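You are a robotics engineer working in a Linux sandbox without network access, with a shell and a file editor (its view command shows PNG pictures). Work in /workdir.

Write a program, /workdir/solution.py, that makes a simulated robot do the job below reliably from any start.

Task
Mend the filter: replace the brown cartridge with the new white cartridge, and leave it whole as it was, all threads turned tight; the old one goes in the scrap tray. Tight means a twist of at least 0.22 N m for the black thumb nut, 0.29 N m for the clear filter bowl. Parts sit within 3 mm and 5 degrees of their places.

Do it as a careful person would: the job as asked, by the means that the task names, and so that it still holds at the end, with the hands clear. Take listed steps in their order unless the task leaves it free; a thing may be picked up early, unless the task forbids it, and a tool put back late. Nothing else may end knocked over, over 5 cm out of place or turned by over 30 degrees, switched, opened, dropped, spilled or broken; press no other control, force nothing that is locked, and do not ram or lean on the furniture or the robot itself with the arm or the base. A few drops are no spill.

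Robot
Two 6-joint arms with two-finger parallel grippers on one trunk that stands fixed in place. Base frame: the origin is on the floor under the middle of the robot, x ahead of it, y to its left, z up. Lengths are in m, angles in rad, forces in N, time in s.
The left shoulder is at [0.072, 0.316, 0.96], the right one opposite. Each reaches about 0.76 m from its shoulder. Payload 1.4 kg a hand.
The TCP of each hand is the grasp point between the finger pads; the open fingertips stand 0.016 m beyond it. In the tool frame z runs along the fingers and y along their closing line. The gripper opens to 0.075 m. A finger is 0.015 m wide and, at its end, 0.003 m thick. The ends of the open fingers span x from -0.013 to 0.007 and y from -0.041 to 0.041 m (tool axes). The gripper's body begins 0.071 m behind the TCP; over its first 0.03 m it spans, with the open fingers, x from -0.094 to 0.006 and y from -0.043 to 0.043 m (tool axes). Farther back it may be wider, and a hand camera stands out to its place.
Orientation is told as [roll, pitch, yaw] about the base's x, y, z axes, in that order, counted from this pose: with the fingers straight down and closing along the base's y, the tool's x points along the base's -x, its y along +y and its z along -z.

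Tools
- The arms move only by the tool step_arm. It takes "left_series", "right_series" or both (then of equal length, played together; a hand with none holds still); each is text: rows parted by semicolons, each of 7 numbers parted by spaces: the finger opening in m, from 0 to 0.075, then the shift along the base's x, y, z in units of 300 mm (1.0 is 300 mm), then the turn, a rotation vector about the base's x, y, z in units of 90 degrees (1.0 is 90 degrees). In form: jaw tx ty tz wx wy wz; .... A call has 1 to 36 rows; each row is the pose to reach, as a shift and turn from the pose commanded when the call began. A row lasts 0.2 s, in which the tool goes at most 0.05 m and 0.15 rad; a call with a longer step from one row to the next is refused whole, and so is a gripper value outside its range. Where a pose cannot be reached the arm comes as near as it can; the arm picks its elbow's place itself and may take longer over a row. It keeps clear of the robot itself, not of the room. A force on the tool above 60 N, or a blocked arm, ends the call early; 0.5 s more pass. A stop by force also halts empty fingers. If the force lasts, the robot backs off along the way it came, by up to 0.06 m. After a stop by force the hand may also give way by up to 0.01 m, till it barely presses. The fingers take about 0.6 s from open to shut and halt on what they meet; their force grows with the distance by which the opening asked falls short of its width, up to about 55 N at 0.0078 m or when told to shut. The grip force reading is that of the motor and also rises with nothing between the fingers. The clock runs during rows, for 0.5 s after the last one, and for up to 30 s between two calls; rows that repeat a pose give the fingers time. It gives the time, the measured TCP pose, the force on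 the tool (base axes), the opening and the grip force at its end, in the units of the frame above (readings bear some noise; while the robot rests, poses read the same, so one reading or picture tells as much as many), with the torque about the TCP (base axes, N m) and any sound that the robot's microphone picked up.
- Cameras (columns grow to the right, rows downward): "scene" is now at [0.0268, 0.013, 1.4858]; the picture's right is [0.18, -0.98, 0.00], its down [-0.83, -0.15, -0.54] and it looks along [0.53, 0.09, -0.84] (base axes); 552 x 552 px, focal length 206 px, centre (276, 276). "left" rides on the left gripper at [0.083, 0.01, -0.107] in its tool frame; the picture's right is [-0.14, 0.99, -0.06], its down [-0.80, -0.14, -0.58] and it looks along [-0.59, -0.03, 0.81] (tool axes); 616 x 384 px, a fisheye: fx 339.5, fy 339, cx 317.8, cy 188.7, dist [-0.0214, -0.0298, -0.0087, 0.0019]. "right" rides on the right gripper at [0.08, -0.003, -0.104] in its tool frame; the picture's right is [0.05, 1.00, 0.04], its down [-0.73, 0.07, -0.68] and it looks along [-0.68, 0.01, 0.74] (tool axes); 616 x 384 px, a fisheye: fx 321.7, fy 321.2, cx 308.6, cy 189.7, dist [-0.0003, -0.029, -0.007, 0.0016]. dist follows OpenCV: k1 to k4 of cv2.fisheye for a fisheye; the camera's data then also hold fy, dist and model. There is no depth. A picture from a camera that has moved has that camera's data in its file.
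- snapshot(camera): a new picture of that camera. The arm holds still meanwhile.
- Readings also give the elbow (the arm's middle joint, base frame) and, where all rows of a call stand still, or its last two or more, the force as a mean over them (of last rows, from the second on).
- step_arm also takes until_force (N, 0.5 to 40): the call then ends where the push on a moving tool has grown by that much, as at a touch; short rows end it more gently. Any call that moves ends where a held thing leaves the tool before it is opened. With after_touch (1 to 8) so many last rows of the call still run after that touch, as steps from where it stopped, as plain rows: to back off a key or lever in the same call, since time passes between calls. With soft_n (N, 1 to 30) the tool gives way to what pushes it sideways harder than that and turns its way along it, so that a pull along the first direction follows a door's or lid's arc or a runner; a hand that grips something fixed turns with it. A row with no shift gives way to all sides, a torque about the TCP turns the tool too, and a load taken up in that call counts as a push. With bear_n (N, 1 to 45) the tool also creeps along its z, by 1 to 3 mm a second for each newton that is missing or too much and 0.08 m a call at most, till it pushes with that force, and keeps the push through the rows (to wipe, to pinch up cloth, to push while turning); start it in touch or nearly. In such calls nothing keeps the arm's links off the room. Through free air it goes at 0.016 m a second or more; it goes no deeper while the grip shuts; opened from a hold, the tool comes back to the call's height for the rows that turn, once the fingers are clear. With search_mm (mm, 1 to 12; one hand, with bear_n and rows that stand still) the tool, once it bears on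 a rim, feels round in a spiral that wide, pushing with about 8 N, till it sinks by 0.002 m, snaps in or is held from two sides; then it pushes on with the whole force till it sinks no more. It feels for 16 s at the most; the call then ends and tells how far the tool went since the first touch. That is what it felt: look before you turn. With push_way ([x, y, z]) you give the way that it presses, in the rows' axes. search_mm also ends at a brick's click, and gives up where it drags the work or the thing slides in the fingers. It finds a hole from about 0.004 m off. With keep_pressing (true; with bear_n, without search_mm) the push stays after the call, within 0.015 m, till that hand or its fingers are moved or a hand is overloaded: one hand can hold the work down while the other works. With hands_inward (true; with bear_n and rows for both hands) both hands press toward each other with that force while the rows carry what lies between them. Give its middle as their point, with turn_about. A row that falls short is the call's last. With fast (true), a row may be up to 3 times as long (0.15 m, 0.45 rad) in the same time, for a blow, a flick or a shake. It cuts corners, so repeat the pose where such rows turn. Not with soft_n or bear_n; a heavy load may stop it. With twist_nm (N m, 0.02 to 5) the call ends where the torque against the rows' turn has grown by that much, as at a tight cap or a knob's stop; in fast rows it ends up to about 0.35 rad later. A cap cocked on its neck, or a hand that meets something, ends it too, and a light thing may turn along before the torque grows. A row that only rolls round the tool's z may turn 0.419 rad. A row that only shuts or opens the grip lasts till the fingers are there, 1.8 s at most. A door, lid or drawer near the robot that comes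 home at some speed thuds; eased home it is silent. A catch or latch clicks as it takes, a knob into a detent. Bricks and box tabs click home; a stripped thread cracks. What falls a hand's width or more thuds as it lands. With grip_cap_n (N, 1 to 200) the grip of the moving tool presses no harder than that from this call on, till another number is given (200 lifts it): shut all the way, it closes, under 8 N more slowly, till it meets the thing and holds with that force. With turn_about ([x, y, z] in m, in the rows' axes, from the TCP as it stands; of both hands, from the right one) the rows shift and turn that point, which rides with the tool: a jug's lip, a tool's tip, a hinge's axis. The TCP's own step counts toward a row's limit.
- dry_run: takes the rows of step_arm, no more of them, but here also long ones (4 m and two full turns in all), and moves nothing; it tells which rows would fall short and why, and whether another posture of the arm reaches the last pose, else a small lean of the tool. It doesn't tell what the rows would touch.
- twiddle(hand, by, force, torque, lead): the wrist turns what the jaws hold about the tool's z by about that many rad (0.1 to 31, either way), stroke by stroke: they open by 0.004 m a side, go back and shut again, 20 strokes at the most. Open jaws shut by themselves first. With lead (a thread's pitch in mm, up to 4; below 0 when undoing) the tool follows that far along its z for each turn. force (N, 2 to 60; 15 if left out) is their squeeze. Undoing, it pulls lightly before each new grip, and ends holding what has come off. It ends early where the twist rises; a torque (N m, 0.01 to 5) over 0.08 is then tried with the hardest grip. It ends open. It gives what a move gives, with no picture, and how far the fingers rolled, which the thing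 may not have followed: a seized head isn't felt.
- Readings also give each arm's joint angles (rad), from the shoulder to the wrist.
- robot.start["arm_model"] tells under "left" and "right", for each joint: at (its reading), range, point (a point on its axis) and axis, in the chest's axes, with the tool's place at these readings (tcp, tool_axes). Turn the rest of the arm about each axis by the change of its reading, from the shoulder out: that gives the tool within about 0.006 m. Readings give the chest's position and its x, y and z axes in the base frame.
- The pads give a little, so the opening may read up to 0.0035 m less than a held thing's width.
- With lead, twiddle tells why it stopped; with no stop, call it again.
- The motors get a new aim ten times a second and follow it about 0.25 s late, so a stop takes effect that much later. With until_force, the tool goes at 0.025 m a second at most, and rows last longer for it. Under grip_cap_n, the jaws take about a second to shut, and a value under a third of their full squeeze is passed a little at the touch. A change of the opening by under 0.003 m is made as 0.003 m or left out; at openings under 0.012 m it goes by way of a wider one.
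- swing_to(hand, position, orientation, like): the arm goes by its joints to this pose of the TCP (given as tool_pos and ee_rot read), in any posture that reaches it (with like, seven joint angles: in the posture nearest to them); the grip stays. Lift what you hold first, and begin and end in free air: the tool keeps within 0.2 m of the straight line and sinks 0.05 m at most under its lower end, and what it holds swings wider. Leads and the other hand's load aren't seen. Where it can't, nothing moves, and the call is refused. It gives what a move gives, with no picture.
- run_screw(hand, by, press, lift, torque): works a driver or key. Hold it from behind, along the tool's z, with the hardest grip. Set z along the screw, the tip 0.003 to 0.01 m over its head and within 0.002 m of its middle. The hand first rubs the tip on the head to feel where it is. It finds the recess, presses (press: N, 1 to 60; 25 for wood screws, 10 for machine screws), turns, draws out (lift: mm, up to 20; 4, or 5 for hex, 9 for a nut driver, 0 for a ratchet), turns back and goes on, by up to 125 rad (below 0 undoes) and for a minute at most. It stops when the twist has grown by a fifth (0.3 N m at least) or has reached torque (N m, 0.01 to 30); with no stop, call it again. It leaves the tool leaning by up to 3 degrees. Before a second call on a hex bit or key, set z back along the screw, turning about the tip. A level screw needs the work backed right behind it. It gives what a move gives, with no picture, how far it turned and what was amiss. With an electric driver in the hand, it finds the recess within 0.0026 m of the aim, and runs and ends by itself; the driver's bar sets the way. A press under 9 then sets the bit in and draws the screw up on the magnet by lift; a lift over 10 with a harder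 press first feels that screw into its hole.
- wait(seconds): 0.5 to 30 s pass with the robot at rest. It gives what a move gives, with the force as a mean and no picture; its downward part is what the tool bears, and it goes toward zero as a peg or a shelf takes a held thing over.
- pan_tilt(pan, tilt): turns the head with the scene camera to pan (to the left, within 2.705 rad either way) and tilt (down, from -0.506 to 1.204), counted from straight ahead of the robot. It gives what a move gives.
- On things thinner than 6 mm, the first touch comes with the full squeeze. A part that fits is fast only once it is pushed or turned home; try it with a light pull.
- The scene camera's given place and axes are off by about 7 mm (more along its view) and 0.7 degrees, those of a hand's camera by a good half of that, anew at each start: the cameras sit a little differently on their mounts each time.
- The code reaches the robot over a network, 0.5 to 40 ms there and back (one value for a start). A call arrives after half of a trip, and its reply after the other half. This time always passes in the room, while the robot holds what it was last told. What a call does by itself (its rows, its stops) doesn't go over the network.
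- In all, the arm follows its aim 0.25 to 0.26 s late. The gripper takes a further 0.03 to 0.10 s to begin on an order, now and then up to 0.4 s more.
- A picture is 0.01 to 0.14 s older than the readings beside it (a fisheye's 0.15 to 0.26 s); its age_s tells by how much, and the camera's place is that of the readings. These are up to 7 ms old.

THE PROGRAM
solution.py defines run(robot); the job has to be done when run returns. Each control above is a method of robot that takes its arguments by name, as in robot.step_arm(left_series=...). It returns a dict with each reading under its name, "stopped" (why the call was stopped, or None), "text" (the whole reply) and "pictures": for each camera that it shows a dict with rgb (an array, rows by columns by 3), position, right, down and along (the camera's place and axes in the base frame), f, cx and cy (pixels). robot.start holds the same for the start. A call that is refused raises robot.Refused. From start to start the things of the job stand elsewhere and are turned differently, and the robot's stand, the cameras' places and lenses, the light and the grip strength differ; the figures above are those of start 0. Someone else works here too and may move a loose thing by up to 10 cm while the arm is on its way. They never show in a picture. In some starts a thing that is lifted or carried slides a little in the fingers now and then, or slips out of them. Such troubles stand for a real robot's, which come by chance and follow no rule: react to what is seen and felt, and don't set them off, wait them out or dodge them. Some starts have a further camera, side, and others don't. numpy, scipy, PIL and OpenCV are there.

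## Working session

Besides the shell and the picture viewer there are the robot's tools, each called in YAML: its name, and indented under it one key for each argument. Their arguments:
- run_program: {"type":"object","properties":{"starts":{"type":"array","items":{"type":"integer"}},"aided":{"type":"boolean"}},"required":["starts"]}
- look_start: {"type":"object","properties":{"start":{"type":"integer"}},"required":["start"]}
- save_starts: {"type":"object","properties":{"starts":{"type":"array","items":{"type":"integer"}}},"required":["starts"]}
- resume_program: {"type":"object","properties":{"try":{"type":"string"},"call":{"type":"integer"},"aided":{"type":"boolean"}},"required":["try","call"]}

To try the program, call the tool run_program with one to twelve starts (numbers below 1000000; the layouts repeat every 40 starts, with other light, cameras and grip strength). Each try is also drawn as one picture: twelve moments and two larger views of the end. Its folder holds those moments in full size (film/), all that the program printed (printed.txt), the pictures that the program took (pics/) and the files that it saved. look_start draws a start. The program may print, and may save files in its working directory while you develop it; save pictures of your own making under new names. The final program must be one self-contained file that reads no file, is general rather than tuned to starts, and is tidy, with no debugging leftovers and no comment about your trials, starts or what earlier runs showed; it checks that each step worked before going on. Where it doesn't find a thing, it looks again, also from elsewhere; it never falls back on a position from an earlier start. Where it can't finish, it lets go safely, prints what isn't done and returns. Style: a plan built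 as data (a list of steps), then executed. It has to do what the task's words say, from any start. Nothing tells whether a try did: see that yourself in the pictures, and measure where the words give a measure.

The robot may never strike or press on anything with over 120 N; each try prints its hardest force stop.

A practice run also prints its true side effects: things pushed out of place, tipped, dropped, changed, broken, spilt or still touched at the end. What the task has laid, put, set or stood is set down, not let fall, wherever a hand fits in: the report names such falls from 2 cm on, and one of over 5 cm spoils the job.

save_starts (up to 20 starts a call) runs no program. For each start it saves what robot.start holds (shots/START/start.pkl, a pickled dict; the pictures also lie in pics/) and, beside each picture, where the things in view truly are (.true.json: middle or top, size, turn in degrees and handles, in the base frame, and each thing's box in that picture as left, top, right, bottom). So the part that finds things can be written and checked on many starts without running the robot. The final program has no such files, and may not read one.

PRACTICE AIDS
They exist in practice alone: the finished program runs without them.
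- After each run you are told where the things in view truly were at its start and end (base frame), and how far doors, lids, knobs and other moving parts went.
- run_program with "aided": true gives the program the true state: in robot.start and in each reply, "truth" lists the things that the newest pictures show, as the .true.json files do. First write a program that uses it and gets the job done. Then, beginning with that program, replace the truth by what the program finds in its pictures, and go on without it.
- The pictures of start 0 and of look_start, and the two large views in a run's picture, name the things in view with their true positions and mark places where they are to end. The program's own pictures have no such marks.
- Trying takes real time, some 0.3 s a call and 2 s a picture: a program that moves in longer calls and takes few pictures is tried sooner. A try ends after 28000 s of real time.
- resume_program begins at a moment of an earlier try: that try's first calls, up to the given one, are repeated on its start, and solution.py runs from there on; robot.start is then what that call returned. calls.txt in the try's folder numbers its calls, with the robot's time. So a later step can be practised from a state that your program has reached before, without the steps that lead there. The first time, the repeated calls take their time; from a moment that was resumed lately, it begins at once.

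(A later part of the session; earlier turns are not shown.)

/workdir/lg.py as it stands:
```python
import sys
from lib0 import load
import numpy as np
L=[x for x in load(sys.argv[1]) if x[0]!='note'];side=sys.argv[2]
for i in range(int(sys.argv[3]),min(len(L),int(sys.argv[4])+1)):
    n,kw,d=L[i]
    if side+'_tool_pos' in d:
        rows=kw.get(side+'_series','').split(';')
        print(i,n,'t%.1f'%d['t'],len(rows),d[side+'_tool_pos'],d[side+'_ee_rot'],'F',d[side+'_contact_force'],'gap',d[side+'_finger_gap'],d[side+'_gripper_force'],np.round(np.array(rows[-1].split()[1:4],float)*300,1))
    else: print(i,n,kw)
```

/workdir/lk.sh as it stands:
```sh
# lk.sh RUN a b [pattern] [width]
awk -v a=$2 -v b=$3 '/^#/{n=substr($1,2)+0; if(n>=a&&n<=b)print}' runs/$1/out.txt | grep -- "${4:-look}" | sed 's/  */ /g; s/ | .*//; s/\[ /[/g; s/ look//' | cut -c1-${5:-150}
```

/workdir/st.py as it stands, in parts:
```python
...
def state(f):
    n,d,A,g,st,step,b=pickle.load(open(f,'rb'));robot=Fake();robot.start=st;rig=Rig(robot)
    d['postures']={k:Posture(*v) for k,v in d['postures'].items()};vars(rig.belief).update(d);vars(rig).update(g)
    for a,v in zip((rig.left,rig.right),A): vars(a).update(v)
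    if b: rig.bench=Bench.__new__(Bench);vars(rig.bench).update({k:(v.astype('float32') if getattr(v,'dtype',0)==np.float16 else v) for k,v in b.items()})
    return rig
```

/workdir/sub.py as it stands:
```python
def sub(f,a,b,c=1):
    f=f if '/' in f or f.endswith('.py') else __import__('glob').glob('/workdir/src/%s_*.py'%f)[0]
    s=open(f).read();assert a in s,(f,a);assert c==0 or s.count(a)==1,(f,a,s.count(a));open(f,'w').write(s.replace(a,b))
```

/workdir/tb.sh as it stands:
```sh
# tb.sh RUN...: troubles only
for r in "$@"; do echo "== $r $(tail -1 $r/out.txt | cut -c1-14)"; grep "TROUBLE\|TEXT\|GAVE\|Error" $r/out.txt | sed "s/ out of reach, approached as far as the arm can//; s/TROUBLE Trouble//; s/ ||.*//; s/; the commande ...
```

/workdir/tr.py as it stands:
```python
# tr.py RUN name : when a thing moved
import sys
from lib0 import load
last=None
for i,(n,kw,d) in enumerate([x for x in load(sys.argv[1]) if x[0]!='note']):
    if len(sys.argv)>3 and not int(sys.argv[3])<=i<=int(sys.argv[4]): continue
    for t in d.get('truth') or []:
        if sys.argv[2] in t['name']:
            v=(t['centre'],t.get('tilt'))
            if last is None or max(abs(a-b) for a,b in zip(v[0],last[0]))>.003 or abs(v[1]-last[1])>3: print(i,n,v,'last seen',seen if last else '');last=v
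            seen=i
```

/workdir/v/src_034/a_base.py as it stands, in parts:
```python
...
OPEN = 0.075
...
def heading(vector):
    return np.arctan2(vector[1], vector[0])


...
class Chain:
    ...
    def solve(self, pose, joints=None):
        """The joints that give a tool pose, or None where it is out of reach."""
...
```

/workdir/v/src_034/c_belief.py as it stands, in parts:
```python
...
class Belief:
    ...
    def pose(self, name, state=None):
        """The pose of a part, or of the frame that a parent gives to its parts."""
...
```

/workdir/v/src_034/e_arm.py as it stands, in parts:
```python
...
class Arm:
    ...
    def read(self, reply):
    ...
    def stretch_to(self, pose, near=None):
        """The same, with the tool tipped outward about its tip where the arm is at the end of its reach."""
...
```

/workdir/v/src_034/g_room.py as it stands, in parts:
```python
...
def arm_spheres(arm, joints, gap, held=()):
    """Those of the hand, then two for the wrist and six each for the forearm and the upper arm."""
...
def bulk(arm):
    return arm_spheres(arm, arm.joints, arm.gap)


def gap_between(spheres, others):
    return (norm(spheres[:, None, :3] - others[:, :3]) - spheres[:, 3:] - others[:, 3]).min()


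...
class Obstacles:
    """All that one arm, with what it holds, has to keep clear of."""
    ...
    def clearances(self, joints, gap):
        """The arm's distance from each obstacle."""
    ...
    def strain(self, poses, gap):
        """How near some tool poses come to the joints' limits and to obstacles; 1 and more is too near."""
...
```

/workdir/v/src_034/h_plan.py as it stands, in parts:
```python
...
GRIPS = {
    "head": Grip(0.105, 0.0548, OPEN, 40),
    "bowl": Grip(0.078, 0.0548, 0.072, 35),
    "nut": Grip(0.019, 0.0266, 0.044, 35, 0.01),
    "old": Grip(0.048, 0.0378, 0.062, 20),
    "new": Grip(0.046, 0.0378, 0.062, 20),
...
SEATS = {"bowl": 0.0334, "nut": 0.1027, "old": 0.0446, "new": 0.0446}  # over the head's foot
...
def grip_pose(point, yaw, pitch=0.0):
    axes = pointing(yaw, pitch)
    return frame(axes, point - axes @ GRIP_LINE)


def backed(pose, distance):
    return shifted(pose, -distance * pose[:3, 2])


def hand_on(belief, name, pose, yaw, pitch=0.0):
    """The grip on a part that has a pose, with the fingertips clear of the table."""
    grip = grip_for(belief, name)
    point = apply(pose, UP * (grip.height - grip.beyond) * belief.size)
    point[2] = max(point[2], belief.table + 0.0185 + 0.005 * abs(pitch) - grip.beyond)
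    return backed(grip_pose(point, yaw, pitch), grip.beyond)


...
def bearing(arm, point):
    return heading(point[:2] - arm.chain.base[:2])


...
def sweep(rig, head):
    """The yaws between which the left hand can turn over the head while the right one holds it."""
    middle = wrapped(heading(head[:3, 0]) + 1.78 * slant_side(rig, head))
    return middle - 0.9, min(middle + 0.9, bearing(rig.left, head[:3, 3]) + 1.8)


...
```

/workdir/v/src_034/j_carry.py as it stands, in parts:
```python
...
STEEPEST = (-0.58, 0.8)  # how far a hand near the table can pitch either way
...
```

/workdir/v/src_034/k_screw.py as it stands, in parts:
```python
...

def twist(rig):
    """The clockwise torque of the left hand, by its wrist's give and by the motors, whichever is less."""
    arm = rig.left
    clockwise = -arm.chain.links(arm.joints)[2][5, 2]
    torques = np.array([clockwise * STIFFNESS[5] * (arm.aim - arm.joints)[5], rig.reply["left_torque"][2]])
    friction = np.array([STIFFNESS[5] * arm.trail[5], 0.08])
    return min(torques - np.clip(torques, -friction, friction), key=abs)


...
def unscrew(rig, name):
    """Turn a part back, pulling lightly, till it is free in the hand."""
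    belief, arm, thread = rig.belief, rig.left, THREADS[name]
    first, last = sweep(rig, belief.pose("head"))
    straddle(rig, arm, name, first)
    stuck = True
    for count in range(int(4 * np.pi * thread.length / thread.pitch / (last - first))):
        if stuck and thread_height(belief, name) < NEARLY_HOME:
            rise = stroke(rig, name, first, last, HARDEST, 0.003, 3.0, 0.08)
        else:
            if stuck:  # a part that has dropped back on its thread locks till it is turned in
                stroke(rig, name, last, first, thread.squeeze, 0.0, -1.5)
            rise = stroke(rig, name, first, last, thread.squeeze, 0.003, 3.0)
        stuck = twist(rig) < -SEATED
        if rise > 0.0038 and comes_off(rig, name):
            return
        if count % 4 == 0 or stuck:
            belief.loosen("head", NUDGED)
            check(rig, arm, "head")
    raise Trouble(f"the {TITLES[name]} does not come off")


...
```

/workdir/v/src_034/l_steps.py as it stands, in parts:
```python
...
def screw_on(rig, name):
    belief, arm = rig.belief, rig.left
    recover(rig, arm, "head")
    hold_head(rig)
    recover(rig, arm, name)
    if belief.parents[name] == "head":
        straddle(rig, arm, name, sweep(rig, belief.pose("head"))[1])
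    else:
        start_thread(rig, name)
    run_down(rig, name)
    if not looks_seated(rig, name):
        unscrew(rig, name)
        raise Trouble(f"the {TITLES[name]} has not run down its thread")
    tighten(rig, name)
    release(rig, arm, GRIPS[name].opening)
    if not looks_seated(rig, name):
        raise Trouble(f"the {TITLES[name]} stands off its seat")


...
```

```bash
cd /workdir && cat > e_.py <<'E'
from sub import sub
sub('k','''def twist(rig):''','''def free_sweep(rig):
    """The least and greatest yaw at which the left hand keeps off the right one, the more so after troubles."""
    arm, holder = rig.left, bulk(rig.right)
    point = rig.belief.point("head", SEATS["bowl"] + GRIPS["bowl"].height)
    yaws = np.linspace(*sweep(rig, rig.belief.pose("head")), 25)
    gaps = [gap_between(arm_spheres(arm, arm.stretch_to(grip_pose(point, yaw)), OPEN), holder) for yaw in yaws]
    return yaws[gaps >= np.minimum(0.014 + 0.003 * len(arm.shunned), np.median(gaps))][[0, -1]]


def twist(rig):''')
import re
s=open('src/k_screw.py').read()
print(s.count('= sweep(rig, belief.pose("head"))'))
s=s.replace('= sweep(rig, belief.pose("head"))','= free_sweep(rig)')
open('src/k_screw.py','w').write(s)
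sub('l','''sweep(rig, belief.pose("head"))[1])''','''free_sweep(rig)[1])''')
E
python e_.py; ./tb.sh runs/034_start17 runs/034_start37; ./lk.sh 034_start17 222 262 "" 220; python lg.py runs/034_start17 left 228 242
```

```text
4
== runs/034_start17 real time 1516
#241 t503 ('the thumb nut has not caught its thread') start_thread<screw_on
== runs/034_start37 real time 2510
#107 t253 ('the thumb nut is not between the fingers') stroke<<lambda><unscrew<take_off
#276 t628   TEXT None ["right hand: row 4 (row 4: the arm would meet the robot's body; short by 0.01 m and 0.017 rad)"]
#225 t474 l nut 0.85/52 [-0.4 0.5 -0.0] hand [3.4 0.1 -19.6 0.1 2.2] head [36.2 113.2 19.6 2.9 -2.8] || nut [0.456, 0.402, 0.77] y9 t0
#228 t486 l nut 0.78/51 [-0.3 0.0 -0.2] hand [3.6 0.2 -19.4 0.4 3.9] head [-51.2 2.5 126.0 -4.8 9.4] || nut [0.368, 0.292, 0.877] y162 t0
#228 t486 l head 0.69/366 [-0.0 -0.2 0.5] new[-0.2 0.3] || head [0.42, 0.289, 0.801] y-3 t0
#230 t488 l nut 0.75/51 [-0.1 0.0 0.0] hand [3.6 0.2 -19.4 0.3 5.0] head [-0.9 0.3 124.2 -7.6 -1.2] || nut [0.418, 0.29, 0.874] y163 t0
#230 t488 l head 0.75/293 [0.0 -0.9 -0.0] new[-0.2 0.3] || head [0.42, 0.289, 0.801] y-3 t0
#231 t488 r nut 0.98/15 [0.2 0.1 -0.0] hand [3.6 0.1 -19.4 -0.5 5.3] head [-1.7 0.4 124.2 -8.6 0.1] || nut [0.418, 0.29, 0.874] y163 t0
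#231 t488 r head 0.60/662 [-0.1 -0.4 -0.2] new[-0.2 0.4] || head [0.42, 0.289, 0.801] y-3 t0
#233 t491 l nut 0.75/50 [-0.0 0.0 0.0] hand [3.8 0.1 -19.6 -2.4 4.9] head [0.2 0.5 121.5 0.9 -5.7] || nut [0.42, 0.289, 0.872] y174 t0
#233 t491 l head 0.74/374 [-0.6 -0.1 0.1] new[-0.2 0.4] || head [0.42, 0.289, 0.801] y-3 t0
#234 t491 r nut 0.87/20 [0.1 -0.0 -0.1] hand [3.8 0.1 -19.6 -2.9 4.2] head [0.2 -0.1 121.7 -0.5 -6.5] || nut [0.42, 0.289, 0.872] y174 t0
#234 t491 r head 0.60/663 [-0.1 -0.0 0.0] new[-0.2 0.4] || head [0.42, 0.289, 0.801] y-3 t0
#237 t498 l nut 0.72/50 [-0.0 0.0 -0.1] hand [3.8 0.1 -19.5 -2.6 5.1] head [0.5 2.4 115.3 0.9 0.6] || nut [0.42, 0.292, 0.867] y97 t0
#237 t498 l head 0.74/465 [-0.6 -0.6 0.4] new[-0.2 0.4] || head [0.42, 0.289, 0.801] y-3 t0
#238 t498 r nut 0.63/38 [-0.1 -0.2 -0.3] hand [3.7 0.1 -19.4 -3.6 2.0] head [-0.4 2.7 116.0 0.7 -1.6] || nut [0.42, 0.292, 0.867] y97 t0
#238 t498 r head 0.59/655 [-0.4 0.0 -0.0] new[-0.2 0.4] || head [0.42, 0.289, 0.801] y-3 t0
#243 t505 l nut 0.73/50 [0.0 0.1 0.1] hand [3.8 0.1 -19.5 -4.5 18.7] head [-0.2 2.6 130.8 -8.6 15.9] || nut [0.42, 0.292, 0.881] y97 t0
#244 t505 l nut 0.73/50 [0.0 0.0 -0.0] hand [3.8 0.1 -19.5 -4.1 18.8] head [-0.3 2.6 130.8 -8.3 16.3] || nut [0.42, 0.292, 0.881] y97 t0
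#246 t510 l nut 0.81/50 [-0.0 -0.0 0.0] hand [3.8 0.1 -19.6 -2.5 18.1] head [-48.6 1.0 129.3 3.8 -5.4] || nut [0.371, 0.289, 0.88] y162 t1
#246 t510 l head 0.69/338 [-2.4 0.2 -0.0] new[-0.2 0.4] || head [0.42, 0.289, 0.801] y-3 t0
#248 t512 l nut 0.77/50 [-0.0 -0.0 0.0] hand [3.8 0.1 -19.6 -1.4 17.6] head [-0.5 -0.6 124.4 -1.2 3.9] || nut [0.419, 0.29, 0.875] y163 t1
#248 t512 l head 0.77/271 [1.3 -0.5 0.2] new[-0.2 0.4] || head [0.42, 0.289, 0.801] y-3 t0
#249 t512 r nut 0.98/11 [0.0 0.1 0.3] hand [4.0 0.0 -19.8 -3.5 14.5] head [-0.9 0.8 124.4 3.0 3.2] || nut [0.419, 0.29, 0.875] y163 t1
#249 t512 r head 0.59/663 [-0.1 -0.2 -0.1] new[-0.2 0.4] || head [0.42, 0.289, 0.801] y-3 t0
#252 t516 l nut 0.76/50 [-0.0 0.0 0.0] hand [4.1 0.0 -19.9 -5.0 13.2] head [0.5 0.6 120.3 1.4 0.2] || nut [0.42, 0.29, 0.871] y174 t1
#252 t516 l head 0.74/389 [0.2 0.1 0.1] new[-0.2 0.4] || head [0.42, 0.289, 0.801] y-3 t0
#253 t516 r nut 0.90/22 [0.2 -0.0 -0.2] hand [4.0 -0.0 -19.8 -7.4 13.1] head [0.6 0.7 120.5 2.3 -2.6] || nut [0.42, 0.29, 0.871] y174 t1
#253 t516 r head 0.59/664 [-0.1 0.1 0.0] new[-0.2 0.4] || head [0.42, 0.289, 0.801] y-3 t0
#256 t523 l nut 0.82/51 [0.0 0.1 -0.0] hand [3.9 0.0 -19.7 -8.3 14.8] head [0.0 0.2 110.0 5.0 5.8] || nut [0.42, 0.289, 0.861] y97 t0
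#256 t523 l head 0.75/456 [-0.0 -0.0 0.1] new[-0.2 0.4] || head [0.42, 0.289, 0.801] y-3 t0
#257 t523 r nut 0.49/38 0.47/39 [0.2 -0.1 0.0] hand [4.0 0.0 -19.7 -8.4 15.3] head [-0.1 0.2 110.2 4.5 4.3] || nut [0.42, 0.289, 0.861] y97 t0
#257 t523 r head 0.57/631 [-0.6 -0.3 -0.3] new[-0.2 0.4] || head [0.42, 0.289, 0.801] y-3 t0
#262 t548 l head 0.74/495 [0.7 0.2 -0.0] new[-0.2 0.4] nut[107.3] || head [0.419, 0.289, 0.801] y-3 t0
228 snapshot {'camera': 'left'}
229 step_arm t488.1 8 [0.4192, 0.2855, 0.8858] [-0.002, -0.008, 1.583] F [-8.4, 0.6, -1.5] gap 0.026 28.2 [55.1 -3.5  2.7]
230 snapshot {'camera': 'left'}
231 snapshot {'camera': 'right'}
232 step_arm t490.9 6 [0.4223, 0.2854, 0.8843] [-0.012, -0.014, 1.779] F [8.7, 1.6, 0.8] gap 0.026 28.1 [1.1 1.5 4. ]
233 snapshot {'camera': 'left'}
234 snapshot {'camera': 'right'}
235 step_arm t493.6 6 [0.4184, 0.2855, 0.8772] [0.003, -0.018, 1.778] F [-1.5, -0.7, 8.9] gap 0.026 28.3 [ -9.2   1.8 -30.9]
236 step_arm t497.7 18 [0.4167, 0.2892, 0.8777] [0.014, -0.012, 0.426] F [-6.2, 0.1, 2.4] gap 0.026 28.1 [2.1 1.8 8.8]
237 snapshot {'camera': 'left'}
238 snapshot {'camera': 'right'}
239 step_arm t499.9 1 [0.4167, 0.2892, 0.8777] [0.014, -0.012, 0.426] F [-8.7, 0.1, 2.8] gap 0.026 27.6 [0. 0. 0.]
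240 step_arm t501.6 6 [0.4171, 0.2893, 0.8844] [0.012, -0.01, 0.428] F [-0.7, 1.0, -4.4] gap 0.026 28.1 [ 5.5  0.3 31.8]
241 step_arm t503.3 6 [0.4169, 0.2891, 0.8934] [0.012, -0.012, 0.428] F [-1.0, 1.2, -3.7] gap 0.026 27.9 [-0.3  0.   8.1]
242 wait t504.9 1 [0.4169, 0.2891, 0.8934] [0.012, -0.012, 0.428] F [0.7, 0.7, -4.2] gap 0.026 28.1 []
```

```bash
cd /workdir && ./lk.sh 034_start37 96 122 "" 200; python lg.py runs/034_start37 left 100 112; python tr.py runs/034_start37 nut 95 125
```

```text
#98 t234 l bowl 0.57/177 [0.8 -0.2 0.6] || bowl [0.525, 0.227, 0.78] y-22 t0
#100 t239 l head 0.66/439 [-2.7 3.1 -0.3] old[-0.1 0.1] nut[103.2] || head [0.428, 0.045, 0.787] y-60 t0
#102 t241 l head 0.62/511 [1.2 -1.2 0.2] old[-0.1 0.1] nut[103.2] || head [0.428, 0.045, 0.787] y-60 t0
#117 t277 l head 0.69/427 [1.4 0.5 0.6] old[-0.1 0.1] nut[107.0] || head [0.428, 0.045, 0.787] y-60 t0
#119 t280 l head 0.66/508 [-0.5 -0.1 0.2] old[-0.1 0.1] nut[104.7] || head [0.428, 0.045, 0.787] y-60 t0
#122 t287 l head 0.64/466 [-0.0 -0.7 0.2] old[-0.1 0.1] nut[104.0] || head [0.428, 0.045, 0.787] y-60 t0
100 snapshot {'camera': 'left'}
101 step_arm t241.4 7 [0.4291, 0.0464, 0.8521] [-0.019, 0.005, -0.202] F [1.4, -2.5, 3.5] gap 0.0441 0.1 [  5.   10.4 -63.9]
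102 snapshot {'camera': 'left'}
103 step_arm t242.9 4 [0.4257, 0.0456, 0.8496] [-0.017, 0.009, -0.208] F [11.5, -7.1, 0.3] gap 0.0441 0.0 [-0.3 -8.2 19. ]
104 step_arm t244.2 4 [0.4251, 0.046, 0.8489] [-0.015, 0.012, -0.208] F [-3.5, 3.7, -2.1] gap 0.0441 0.0 [ -2.4   1.2 -11.3]
105 step_arm t245.6 4 [0.4251, 0.0456, 0.8497] [-0.015, 0.012, -0.208] F [-4.2, 4.7, -3.8] gap 0.0441 0.1 [ 2.3 -1.8 10.5]
106 step_arm t246.9 4 [0.427, 0.045, 0.8536] [-0.019, 0.007, -0.208] F [-5.7, 3.3, -2.6] gap 0.0441 0.0 [1.7 1.2 0.9]
107 step_arm t252.6 25 [0.4258, 0.0406, 0.8496] [0.005, 0.019, 1.143] F [7.4, -4.1, -4.4] gap 0.035 58.4 [ 2.3 -7.1 14.2]
108 wait t254.1 1 [0.4258, 0.0406, 0.8496] [0.005, 0.019, 1.145] F [7.2, -4.5, -4.9] gap 0.035 59.4 []
109 step_arm t254.9 1 [0.4251, 0.0403, 0.8487] [0.009, 0.017, 1.143] F [0.5, -0.4, -1.9] gap 0.035 58.5 [ -3.7   3.9 -20.5]
110 step_arm t255.8 1 [0.425, 0.0405, 0.8485] [0.01, 0.017, 1.143] F [-4.7, 1.3, -2.1] gap 0.0467 0.1 [0. 0. 0.]
111 step_arm t257.7 7 [0.4257, 0.0403, 0.9015] [0.005, 0.017, 1.143] F [-0.3, -0.1, -3.8] gap 0.0467 0.0 [ 1.3 -1.2 63.8]
112 step_arm t262.1 19 [0.3466, 0.1009, 0.9094] [0.0, -0.309, -0.663] F [6.8, -4.4, 1.4] gap 0.0749 0.1 [-82.8  61.4  -4.2]
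95 step_arm ([0.428, 0.045, 0.839], 0) last seen 
```

```bash
cd /workdir && ./tb.sh runs/034_start16; python tr.py runs/034_start16 bowl 85 235 | cut -c1-150 | awk 'NR%2==1' | head -50
```

```text
== runs/034_start16 real time 3000
#81 t186   TEXT stopped in row 18 (left hand): the held thing left the tool
#82 t187 ('stopped in row 18 (left hand): the held thing left the tool
#210 t577 ('the bowl is not between the fingers') close_on<turn_up<<lambda><recover<take_off
85 step_arm ([0.452, 0.396, 0.77], 90) last seen 
100 step_arm ([0.449, 0.396, 0.785], 91) last seen 99
102 step_arm ([0.409, 0.522, 0.77], 90) last seen 101
116 step_arm ([0.385, 0.491, 0.789], 90) last seen 115
131 step_arm ([0.385, 0.492, 0.786], 91) last seen 130
133 step_arm ([0.405, 0.512, 0.77], 90) last seen 132
147 step_arm ([0.342, 0.524, 0.792], 91) last seen 146
169 step_arm ([0.343, 0.526, 0.784], 90) last seen 168
171 step_arm ([0.392, 0.528, 0.77], 91) last seen 170
232 step_arm ([0.389, 0.526, 0.783], 89) last seen 231
235 step_arm ([0.348, 0.509, 0.815], 14) last seen 234
```

```bash
cd /workdir && grep -n -A22 "^SHAPES" src/b_model.py; cat > t15.py <<'E'
from st import *
np.set_printoptions(precision=3,suppress=True,linewidth=200)
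rig=state('runs/034_start16/x210.pkl');b=rig.belief;arm=rig.left;name='bowl'
pose=b.pose(name);print(pose, b.point('head'), bearing(arm,pose[:3,3]))
ob=Obstacles(rig,arm,[name]);arm.shunned=[]
for yaw,p,q in [(heading(pose[:3, 2]), *STEEPEST), (heading(-pose[:3, 2]), *STEEPEST[::-1])]:
    h=hand_on(b,name,pose,yaw,p);j=arm.solve(h)
    print(yaw,p,ob.strain([h,backed(h,.05)],.072),j, None if j is None else ob.clearances(j,.072))
print(arm.chain.low,arm.chain.high)
E
python t15.py; ./lk.sh 034_start16 83 236 "" 130 | awk 'NR%2==0' | cut -c1-120 | head -50
```

```text
17:SHAPES = {
18-    "head": [Solid(BRASS, 0.0343, 0.0, 0.0331), Solid(BLACK, 0.027, 0.0331, 0.0334), Solid(BRASS, 0.0221, 0.0334, 0.0446),
19-             Solid(WHITE, 0.0051, 0.0446, 0.1015), Solid(BRASS, 0.003, 0.1015, 0.1137)],
20-    "ports": [Solid(BRASS, 0.0179, 0.032, 0.0484, 0, 6, ALONG_PORTS),
21-              Solid(BRASS, 0.0179, -0.0484, -0.032, 0, 6, ALONG_PORTS),
22-              Solid(BRASS, 0.0122, 0.0484, 0.0644, 0, 0, ALONG_PORTS),
23-              Solid(BRASS, 0.0122, -0.0644, -0.0484, 0, 0, ALONG_PORTS)],
24-    "old": cartridge(BROWN),
25-    "new": cartridge(WHITE),
26-    "nut": [Solid(BLACK, 0.009, 0.0, 0.0039), Solid(BLACK, 0.0133, 0.0039, 0.0143, 0.004)],
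27-    "bowl": [Solid(BLUE, 0.0283, 0.0, 0.015, 0.0245), Solid(GLASS, 0.0279, 0.015, 0.093)],
28-}
29-TITLES = {"head": "filter", "old": "brown cartridge", "new": "white cartridge", "nut": "thumb nut", "bowl": "bowl"}
30-
31-# The outline of a finger as its hand's camera sees it (tool axes, y from the pad).
32-FINGER_BACK = np.array([[0.0055, 0.0029, 0.0165], [0.0058, 0.0075, -0.0109],
33-                        [0.0063, 0.0230, -0.0489], [0.0064, 0.0244, -0.0565]])
34-FINGER_PAD = np.array([[0.0055, 0.0, 0.0165], [-0.0055, 0.0, 0.0165],
35-                       [-0.0263, 0.0005, -0.0075], [-0.0491, 0.0023, -0.0325]])
36-FINGER_ROOT = np.array([[x, y, z] for x in (0.007, -0.1) for y in (0.0, 0.024) for z in (-0.05, -0.068)])
37-RAIL = np.array([[x, y, z] for x in (0.009, -0.1) for y in (-0.045, 0.0, 0.045) for z in (-0.056, -0.09)])
38-
39-Edges = namedtuple("Edges", "owner points tangents")
[[ 0.111 -0.298  0.948  0.413]
 [-0.295  0.901  0.317  0.549]
 [-0.949 -0.315  0.012  0.774]
 [ 0.     0.     0.     1.   ]] [0.295 0.306 0.742] 0.6140497939202194
0.32288665500431085 -0.58 inf None None
-2.8187059985854823 0.8 inf None None
[-2.583 -1.536  0.035 -1.536  0.035 -2.059] [3.019 2.059 3.054 1.536 3.107 2.059]
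#94 t220 l bowl 0.55/435 [-0.4 -0.7 -0.4] || bowl [0.452, 0.396, 0.77] y54 t90
#113 t267 l bowl 0.78/133 [0.2 -0.5 -0.2] || bowl [0.409, 0.522, 0.77] y64 t90
#129 t312 l bowl 0.67/138 [0.6 -0.4 -1.1] || bowl [0.385, 0.492, 0.77] y30 t90
#144 t352 l bowl 0.67/114 [-0.2 0.3 0.6] || bowl [0.405, 0.513, 0.77] y29 t90
#167 t431 l bowl 0.62/121 [1.1 0.1 0.9] || bowl [0.342, 0.527, 0.77] y-49 t90
#206 t569 l bowl 0.52/415 0.52/415 [0.3 -0.3 -0.0] || bowl [0.391, 0.531, 0.77] y-71 t90
#230 t662 l bowl 0.29/229 0.29/225 FAIL [0.0 0.0 0.0] || bowl [0.391, 0.531, 0.77] y-71 t90
```

```bash
cd /workdir && cat trace.py | head -70; awk '/^#/{n=substr($1,2)+0; if(n>=83&&n<=236)print}' runs/034_start16/out.txt | cut -c1-210 | sed 's/  */ /g' | head -40
```

```text
# dev instrumentation
import base64,zlib
RIG=None
def dump_belief(B):
    d={k:v for k,v in vars(B).items() if k!='chains'};d['postures']={k:tuple(v) for k,v in d['postures'].items()};return deepcopy(d)
def save(rig,name,step):
    g={k:v for k,v in vars(rig).items() if k not in('robot','belief','left','right','reply','bench')}
    pickle.dump((rig.robot.n,dump_belief(rig.belief),[{k:v for k,v in vars(a).items() if k not in('belief','chain')} for a in (rig.left,rig.right)],g,rig.start0,step,None if rig.bench is None else {k:(v.astype('float16') if getattr(v,'ndim',0)==2 and v.dtype!=bool else v) for k,v in vars(rig.bench).items()}),open(name+'.pkl','wb'))
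def newrig(robot):
    st=robot.start
    rig=Rig(robot);rig.start0=dict({k:v for k,v in st.items() if k not in('truth','text')},pictures={k:dict(v,rgb=np.zeros((4,4,3))) for k,v in st['pictures'].items()});return rig
def restore(robot,blob):
    n,d,A,g,st,step,b=pickle.loads(zlib.decompress(base64.b64decode(blob)));now=robot.start;robot.start=st;rig=newrig(robot);robot.n=n
    d['postures']={k:Posture(*v) for k,v in d['postures'].items()};vars(rig.belief).update(d);vars(rig).update(g)
    for a,v in zip((rig.left,rig.right),A): vars(a).update(v)
    if b: rig.bench=Bench.__new__(Bench);vars(rig.bench).update({k:(v.astype('float32') if getattr(v,'dtype',0)==np.float16 else v) for k,v in b.items()})
    return rig,step
def P(*a): print('#%d t%.0f'%(RIG.robot.n,getattr(RIG.robot,'t',0)),*a)
def mm(v): return np.array2string(np.asarray(v)*1000,precision=1,floatmode='fixed').replace('  ',' ').replace('  ',' ')
def tru(names):
    T=RIG.robot.truth
    return ' | '.join(f"{k} {T[TN[k]]['centre']} y{T[TN[k]]['yaw']:.0f} t{T[TN[k]]['tilt']}" for k in names if TN.get(k) in T)
def overlay(B,pic,side,names,tag):
    o=Outline(B,pic,side,names,B.mean);u=o.pixels(o.state);k=2
    if not hasattr(pic,'im'): pic.im=cv2.resize((255*(pic.rgb[...,::-1]/255)**.75).astype('uint8'),None,fx=k,fy=k,interpolation=cv2.INTER_CUBIC);pic.row=0
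    for p,kd in zip(u,o.kinds): cv2.circle(pic.im,(int(p[0]*k+k/2),int(p[1]*k+k/2)),1,[(0,255,0),(0,255,255),(0,0,255)][kd],-1)
    pic.row+=1;cv2.putText(pic.im,tag,(5,30+30*pic.row),0,1,(0,255,255),2);cv2.imwrite('fit%04d.jpg'%RIG.robot.n,pic.im)
def wrap(name):
    def deco(f):
        g=globals()[name];globals()[name]=lambda *a,**k:f(g,*a,**k)
    return deco
SC=[]
@wrap('fit_outline')
def _(g,*a,**k):
    f=g(*a,**k);SC.append('%.2f/%d'%(f.score,f.count));return f
@wrap('recognise')
def _(g,B,pic,side,name):
    RIG.robot.note(kind='look',n=RIG.robot.n,side=side,name=name,belief=dump_belief(B));SC.clear()
    rel=lambda:apply(inverse(B.tool(side)),B.middle(name));r0=rel()
    ok=g(B,pic,side,name);names=[name,*B.borne_by(name)]
    P('  look',side[0],name,*SC,'' if ok else 'FAIL',mm(rel()-r0),*['%s%s'%(n,mm(B.get(n)[2:3] if n in THREADS else B.get(n)[:2])) for n in names[1:] if n!='ports'],
      *(['hand',mm(B.get(name)[:5]),'head',mm(unseat(inverse(frame(EYE,B.point('head')))@B.pose(name))[:5])] if B.parents[name] in B.chains else []),'||',tru([n for n in names if n!='old' or len(names)==1]))
    overlay(B,pic,side,names,name+' '+' '.join(SC));return ok
PIC=[None]
@wrap('take_picture')
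def _(g,*a): PIC[0]=g(*a);return PIC[0]
@wrap('search')
def _(g,rig,arm,name):
    B=rig.belief;d=dump_belief(B);SC.clear();ok=g(rig,arm,name);RIG.robot.note(kind='search',n=RIG.robot.n,side=arm.side,name=name,belief=d)
    P('  search',arm.side[0],name,ok,len(SC),'first',SC[0],'top',*sorted(SC)[::-1][:4],B.parents[name],np.round(B.get(name),3),'||',tru([name]));overlay(B,PIC[0],arm.side,[name,*B.borne_by(name)],'search %s %s'%(name,max(SC)));return ok
def traced(step):
    def f(*a):
        try: step.action(*a)
        except Exception as e:
            P('TROUBLE',repr(e),'<'.join(x.name for x in traceback.extract_tb(e.__traceback__)[:0:-1] if x.name!='_'),'||',tru(TN))
            if not isinstance(e,Trouble): traceback.print_exc(file=sys.stdout)
            save(RIG,'x%d'%RIG.robot.n,PLAN.index(step));raise
    return step._replace(action=f)
@wrap('stroke')
def _(g,rig,name,first,last,jaw,*a):
    R0=rig.right.pose;r=g(rig,name,first,last,jaw,*a);L=rig.left
    P('  stroke %s %.2f>%.2f jaw %.1f gap %.1f rise %.1f lag6 %.0f Tz %.2f'%(name,first,last,jaw,L.gap*1e3,r*1e3,(L.aim-L.joints)[5]*1e3,rig.reply['left_torque'][2]),'gf',rig.reply['left_gripper_force'],'off',mm((apply(L.pose,GRIP_LINE)-rig.belief.point('head'))[:2]),'R',mm(offset(R0,rig.right.pose)),mm([rig.right.gap]));return r
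@wrap('locate_tray')
def _(g,rig,arm):
    t=rig.bench.tray;g(rig,arm);P('  tray',t,rig.bench.tray,'||',rig.robot.truth.get('scrap tray',{}).get('centre'))
LT=[0]
@wrap('twist')
def _(g,rig):
    r=g(rig);L=rig.left
    if LT[0]!=rig.robot.n and r>.15: P('  twist %.2f lag6 %.0f Tz %.2f yaw %.3f Ryaw %.3f'%(r,(L.aim-L.joints)[5]*1e3,rig.reply['left_torque'][2],yaw_of(L.pose),yaw_of(rig.right.pose)))
#86 t192 take_stock -> None
#88 t194 search l bowl True 56 first 0.18/135 top 0.80/127 0.80/126 0.66/130 0.66/130 table [0.403 0.434 0.03 0.968 1.261 0. ] || bowl [0.452, 0.396, 0.77] y54 t90
#90 t204 search l bowl True 56 first 0.19/179 top 0.89/184 0.89/182 0.78/186 0.78/185 table [0.4 0.432 0.032 0.959 1.271 0.001] || bowl [0.452, 0.396, 0.77] y54 t90
#92 t218 look l bowl 0.69/255 [-1.5 -1.3 1.1] || bowl [0.452, 0.396, 0.77] y54 t90
#94 t220 look l bowl 0.55/435 [-0.4 -0.7 -0.4] || bowl [0.452, 0.396, 0.77] y54 t90
#96 t223 choose_parking nut -> [0.344 0.412 0.7407]
#96 t223 choose_parking bowl -> [0.392 0.52 0.7407]
#100 t229 choose_yaw bowl -> -0.4972
#102 t234 lower bowl -> 0.0011
#105 t238 lay_down -> None
#105 t238 turn_up bowl -> None
#107 t241 search l bowl True 56 first 0.19/137 top 0.83/111 0.82/111 0.66/111 0.66/111 table [ 0.353 0.553 0.031 0.743 1.421 -0. ] || bowl [0.409, 0.522, 0.77] y64 t90
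#109 t252 search l bowl True 56 first 0.13/148 top 0.82/153 0.68/153 0.68/152 0.68/147 table [0.353 0.553 0.032 0.756 1.387 0. ] || bowl [0.409, 0.522, 0.77] y64 t90
#111 t265 look l bowl 0.78/87 [ 1.4 -1.4 0.0] || bowl [0.409, 0.522, 0.77] y64 t90
#113 t267 look l bowl 0.78/133 [ 0.2 -0.5 -0.2] || bowl [0.409, 0.522, 0.77] y64 t90
#114 t269 choose_parking nut -> [0.344 0.412 0.7408]
#114 t269 choose_parking bowl -> [0.392 0.52 0.7408]
#115 t271 choose_yaw bowl -> -1.1033
#117 t276 lower bowl -> 0.001
#120 t280 lay_down -> None
#120 t280 turn_up bowl -> None
#122 t284 search l bowl True 56 first 0.12/131 top 0.83/104 0.83/104 0.70/106 0.70/106 table [0.349 0.544 0.03 1.402 0.739 0. ] || bowl [0.385, 0.492, 0.77] y30 t90
#124 t293 search l bowl True 56 first 0.07/142 top 0.75/175 0.75/175 0.71/166 0.70/166 table [0.349 0.542 0.031 1.396 0.755 0. ] || bowl [0.385, 0.492, 0.77] y30 t90
#126 t308 look l bowl 0.83/94 [-1.1 -1.1 -0.3] || bowl [0.385, 0.492, 0.77] y30 t90
#129 t312 look l bowl 0.67/138 [ 0.6 -0.4 -1.1] || bowl [0.385, 0.492, 0.77] y30 t90
#130 t313 choose_parking nut -> [0.344 0.412 0.7413]
#130 t313 choose_parking bowl -> [0.392 0.52 0.7413]
#131 t315 choose_yaw bowl -> -1.0973
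#133 t318 lower bowl -> -0.0001
#136 t322 lay_down -> None
#136 t322 turn_up bowl -> None
#138 t326 search l bowl True 56 first 0.12/128 top 0.83/104 0.82/104 0.67/106 0.67/105 table [0.369 0.565 0.03 1.408 0.733 0. ] || bowl [0.405, 0.513, 0.77] y29 t90
#140 t336 search l bowl True 56 first 0.07/139 top 0.76/177 0.76/177 0.70/170 0.70/166 table [0.37 0.564 0.031 1.407 0.736 0. ] || bowl [0.405, 0.513, 0.77] y29 t90
#142 t350 look l bowl 0.68/219 [ 0.0 -0.2 0.3] || bowl [0.405, 0.513, 0.77] y29 t90
#144 t352 look l bowl 0.67/114 [-0.2 0.3 0.6] || bowl [0.405, 0.513, 0.77] y29 t90
#145 t354 choose_parking nut -> [0.344 0.412 0.7412]
#145 t354 choose_parking bowl -> [0.392 0.52 0.7412]
#146 t356 choose_yaw bowl -> 0.7024
#148 t363 lower bowl -> 0.0005
#151 t367 lay_down -> None
```

```bash
cd /workdir && cat src/i_look.py
```

```text
# --------------------------------------------------------------------------
# Looking
# --------------------------------------------------------------------------

SURE, FOUND, PLAUSIBLE = 0.55, 0.42, 0.35  # the share of a part's edges that a picture has to bear out

# Spreads of a part's pose: shift, lean and yaw.
ROUGHLY = np.array([0.02, 0.02, 0.0, 0.0, 0.0, 0.15])
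NUDGED = np.array([0.003, 0.003, 0.0, 0.0, 0.0, 0.03])
RAISED = np.array([0.0, 0.0, 0.002, 0.0, 0.0, 0.0])
LEANING = np.array([0.0, 0.0, 0.004, 0.15, 0.15, 0.0])
GRIPPED = np.array([0.001, 0.002, 0.001, 0.01, 0.01, 0.03])
SLID = np.array([0.003, 0.001, 0.005, 0.01, 0.06, 0.06])

# Views of a part: the hand's yaw from its arm's bearing, its pitch and its distance.
SEARCH_VIEWS = [(0.0, 0.3, 0.19), (0.8, 0.3, 0.24), (-0.8, 0.3, 0.24)]
STUDY_VIEWS = [(0.8, 0.2, 0.15), (-0.8, 0.2, 0.15), (0.0, 0.7, 0.13)]
CLOSE_VIEW, TRAY_VIEW, ROD_VIEW = (0.4, 0.55, 0.11), (0.0, 0.4, 0.21), (-0.3, 0.7, 0.17)
OVERVIEWS = [(0.0, 1.05), (0.25, 0.95), (-0.25, 0.95), (0.0, 1.2)]  # the scene camera's pan and tilt


def take_picture(rig, arm):
    belief = rig.belief
    picture = Picture(rig.robot.snapshot(camera=arm.side)["pictures"][arm.side])
    arm.pictures += 1
    if arm.pictures <= 2:
        belief.adopt(fit_outline(belief, picture, arm.side, []))
    picture.pose = belief.camera(arm.side)
    picture.covered |= hand_mask(picture, inverse(belief.mount(arm.side)), arm.gap, 3)
    cover(picture, bulk(rig.other(arm)))
    return picture


def take_overview(rig):
    pan, tilt = OVERVIEWS[rig.overviews % len(OVERVIEWS)]
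    rig.overviews += 1
    rig.call("pan_tilt", pan=pan, tilt=tilt)
    rig.call("wait", seconds=0.5)
    picture = Picture(rig.robot.snapshot(camera="scene")["pictures"]["scene"])
    cover(picture, np.vstack([bulk(rig.left), bulk(rig.right)]))
    return picture


def recognise(belief, picture, side, name):
    """Fit a part with all that it bears; where it is not as expected, allow that it has strayed."""
    names, parent = [name, *belief.borne_by(name)], belief.parents[name]
    fit = fit_outline(belief, picture, side, names)
    for sunk in np.arange(0, 0.04, 0.012) if parent == side else [0.0]:
        if fit.score >= SURE:
            break
        doubting = deepcopy(belief)
        doubting.mean[belief.slots[name][:3]] -= sunk * belief.pose(side)[2, :3]
        doubting.loosen(name, {"table": 4 * NUDGED, "head": RAISED, side: SLID}.get(parent, 0.0))
        for each in belief.chains:
            doubting.loosen((each, "play"), ARM_ERRORS["play"][1])
        strayed = fit_outline(doubting, picture, side, names)
        fit = strayed if strayed.score > fit.score + 0.08 else fit
    if fit.score > PLAUSIBLE:
        belief.adopt(fit)
    return fit.score > PLAUSIBLE


def missing(rig, arm, *names):
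    """Take a picture and tell which of these parts it does not show about where they should be."""
    picture = take_picture(rig, arm)
    return [name for name in names if not recognise(rig.belief, picture, arm.side, name)]


def check(rig, arm, *names):
    absent = missing(rig, arm, *names)
    if absent:
        rig.lost.update(absent)
        raise Trouble(f"the {TITLES[absent[0]]} is not where it should be")


def check_from_both_sides(rig, arm, *names):
    """The other hand's view adds depth, but may well be barred."""
    check(rig, arm, *names)
    missing(rig, rig.other(arm), *names)


def face(rig, arm, point, view):
    """Bring a hand's camera to a view of a point, or as near to that view as there is room for."""
    obstacles = Obstacles(rig, arm)
    arm.jaw = arm.jaw if arm.part else OPEN

    def pose(change):
        yaw, pitch, distance = np.add(view, np.multiply(change, [1, 1, 0.06]))
        axes = pointing(bearing(arm, point) + yaw, pitch)
        return frame(axes, point - axes @ [0.035 - 0.44 * distance, 0, distance])  # just past the fingertips

    changes = [(more_yaw, more_pitch, farther) for more_yaw in YAWS for more_pitch in np.arange(-0.6, 0.7, 0.15)
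               for farther in (0, 1, 2)]
    change = easiest(changes, lambda each: 2 * obstacles.strain([pose(each)], arm.spread), "looking", norm)
    travel(rig, arm, pose(change))


def locate_tray(rig, arm):
    for _ in range(3):
        face(rig, arm, np.r_[rig.bench.tray, rig.belief.table], TRAY_VIEW)
        if rig.bench.follow_tray(take_picture(rig, arm), rig.belief.table):
            return
    raise Trouble("the views of the scrap tray do not agree")


def likely_places(rig, picture, name):
    """Where a picture has a part's colours, away from the parts that are accounted for."""
    belief, picture = rig.belief, deepcopy(picture)
    for other in set(SHAPES) - {name, *belief.borne_by(name)}:
        cover(picture, part_spheres(belief, other))
    likely = (distance_to(rig.bench.top) < 0.03) & (rig.bench.from_leaflet > 0)
    finder, height = {"head": (filter_places, 0.0), "nut": (nut_places, 0.01),
                      "bowl": (cap_places, 0.025)}.get(name, (cap_places, 0.045))
    return finder(picture, belief.table + height, likely)


def guesses(rig, picture, name):
    """The parents, poses and spreads that a lost part may have."""
    belief, last = rig.belief, rig.belief.middle(name)[:2]
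    places = [last] + [place for place in likely_places(rig, picture, name) if norm(place - last) > 0.03]
    if name == "head":
        for place in places + [last + 0.07 * level(angle)[:2] for angle in np.arange(6) * np.pi / 3]:
            yield "table", [*place, 0, 0, 0, belief.get(name)[5]], ROUGHLY
        yield "table", [*last, 0.005, 0, 0, belief.get(name)[5]], ROUGHLY + LEANING
        return
    if norm(last - belief.point("head")[:2]) < 0.05:
        height = SEATS[name] + (THREADS[name].length if name in THREADS else 0.0)
        yield "head", [0, 0, height, 0, 0, 0], NUDGED / 3 + RAISED
    leans = [np.zeros(2)] + [np.pi / 2 * level(angle)[:2] for angle in np.arange(0, 6.2, np.pi / 6)] + [[np.pi, 0]]
    for lean in leans if name in THREADS else leans[:7]:  # a cartridge's two ends are alike
        for place in places:
            pose = resting(belief, name, turn([*lean, 0]), np.r_[place, rig.bench.floor(place)])
            yield "table", [*pose[:3, 3], *lean, 0], ROUGHLY + (LEANING if abs(pose[2, 2]) < 0.5 else RAISED)


def with_ports(belief, picture, side):
    """The best fit of the whole filter over all the ways that its ports may point."""
    def turned(angle):
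        trial = deepcopy(belief)
        trial.reset("head", belief.get("head")[5] + angle, 0.1, [5])
        return trial

    def score(trial):
        outline = Outline(trial, picture, side, ["ports"], trial.mean)
        return outline.refine(trial, trial.mean, (3, 2, 1.5, 1)).score if outline.worth.sum() > 10 else 0.0

    best = max(map(turned, np.radians(np.arange(-90, 90, 10))), key=score)
    return fit_outline(best, picture, side, ["head", *belief.borne_by("head")])


def has_room(belief, name):
    others = set(SHAPES) - {name, *belief.borne_by(name)}
    return all(gap_between(part_spheres(belief, name), part_spheres(belief, other)) > -0.02 for other in others)


def glassiness(belief, picture, side):
    """How much greyer the table looks through the bowl than beside it, which tells the bowl's two ends apart."""
    axis = apply(inverse(belief.camera(side)) @ belief.pose("bowl"), np.outer(np.linspace(0.03, 0.085, 12), UP))
    aside = unit(np.cross(axis[-1] - axis[0], axis))
    inner, outer = (picture.pixels(axis + np.stack([aside, -aside]) * radius) for radius in (0.021, 0.035))
    clear = picture.shows(outer) & (sample(picture.covered, inner) + sample(picture.covered, outer) == 0)
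    return np.mean(clear * np.clip((sample(picture.tone, inner) - sample(picture.tone, outer)) @ BLUENESS, -0.15, 0.15))


def search(rig, arm, name):
    """Take a picture, believe the guess about a part that it bears out best, and tell whether one will do."""
    belief, picture, side = rig.belief, take_picture(rig, arm), arm.side
    picture.covered = cv2.dilate(picture.covered, np.ones((7, 7)))
    names = [name, *(each for each in belief.borne_by(name) if each != "ports")]
    best, best_parent = Fit(FOUND - 0.02, None, None, 0), None
    for parent, six, spread in guesses(rig, picture, name):
        trial = deepcopy(belief)
        trial.put(name, parent, six, spread)
        fit = fit_outline(trial, picture, side, names, tries=2)
        trial.adopt(fit)
        score = fit.score * fit.count / (fit.count + 15)  # a few edges fit anywhere
        fit = fit._replace(score=score + (glassiness(trial, picture, side) - 0.04 if name == "bowl" else 0.0))
        if fit.score > best.score + 0.02 and (parent == "head" or has_room(trial, name)):
            best, best_parent = fit, parent
        if name == "head" and best.score > SURE:
            break
    if best_parent:
        belief.adopt(best)
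        belief.parents[name] = best_parent
        if name == "head":
            belief.adopt(with_ports(belief, picture, side))
    return best_parent is not None


def haunts(rig, arm, name):
    """Points and views for seeking a part: where it was, then wherever the scene camera hints at it."""
    last = rig.belief.middle(name)
    for view in SEARCH_VIEWS:
        yield last, view
    park(rig, arm)
    for place in likely_places(rig, take_overview(rig), name):
        yield np.r_[place, last[2]], SEARCH_VIEWS[0]


def find(rig, arm, name):
    """Seek a part till two views agree on where it is."""
    for point, view in haunts(rig, arm, name):
        face(rig, arm, point, view)
        if search(rig, arm, name):
            found = rig.belief.middle(name)
            if name != "head":
                face(rig, arm, found, CLOSE_VIEW)
            if name == "head" or search(rig, arm, name) and norm(rig.belief.middle(name) - found) < 0.03:
                rig.lost.discard(name)
                return
    raise Trouble(f"the {TITLES[name]} is not to be found")


def study(rig, arm):
    """See the filter from several sides, which shows how the arm's readings are off."""
    if "head" in rig.lost:
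        find(rig, arm, "head")
    for view in STUDY_VIEWS:
        face(rig, arm, rig.belief.middle("head"), view)
        check(rig, arm, "head")
```

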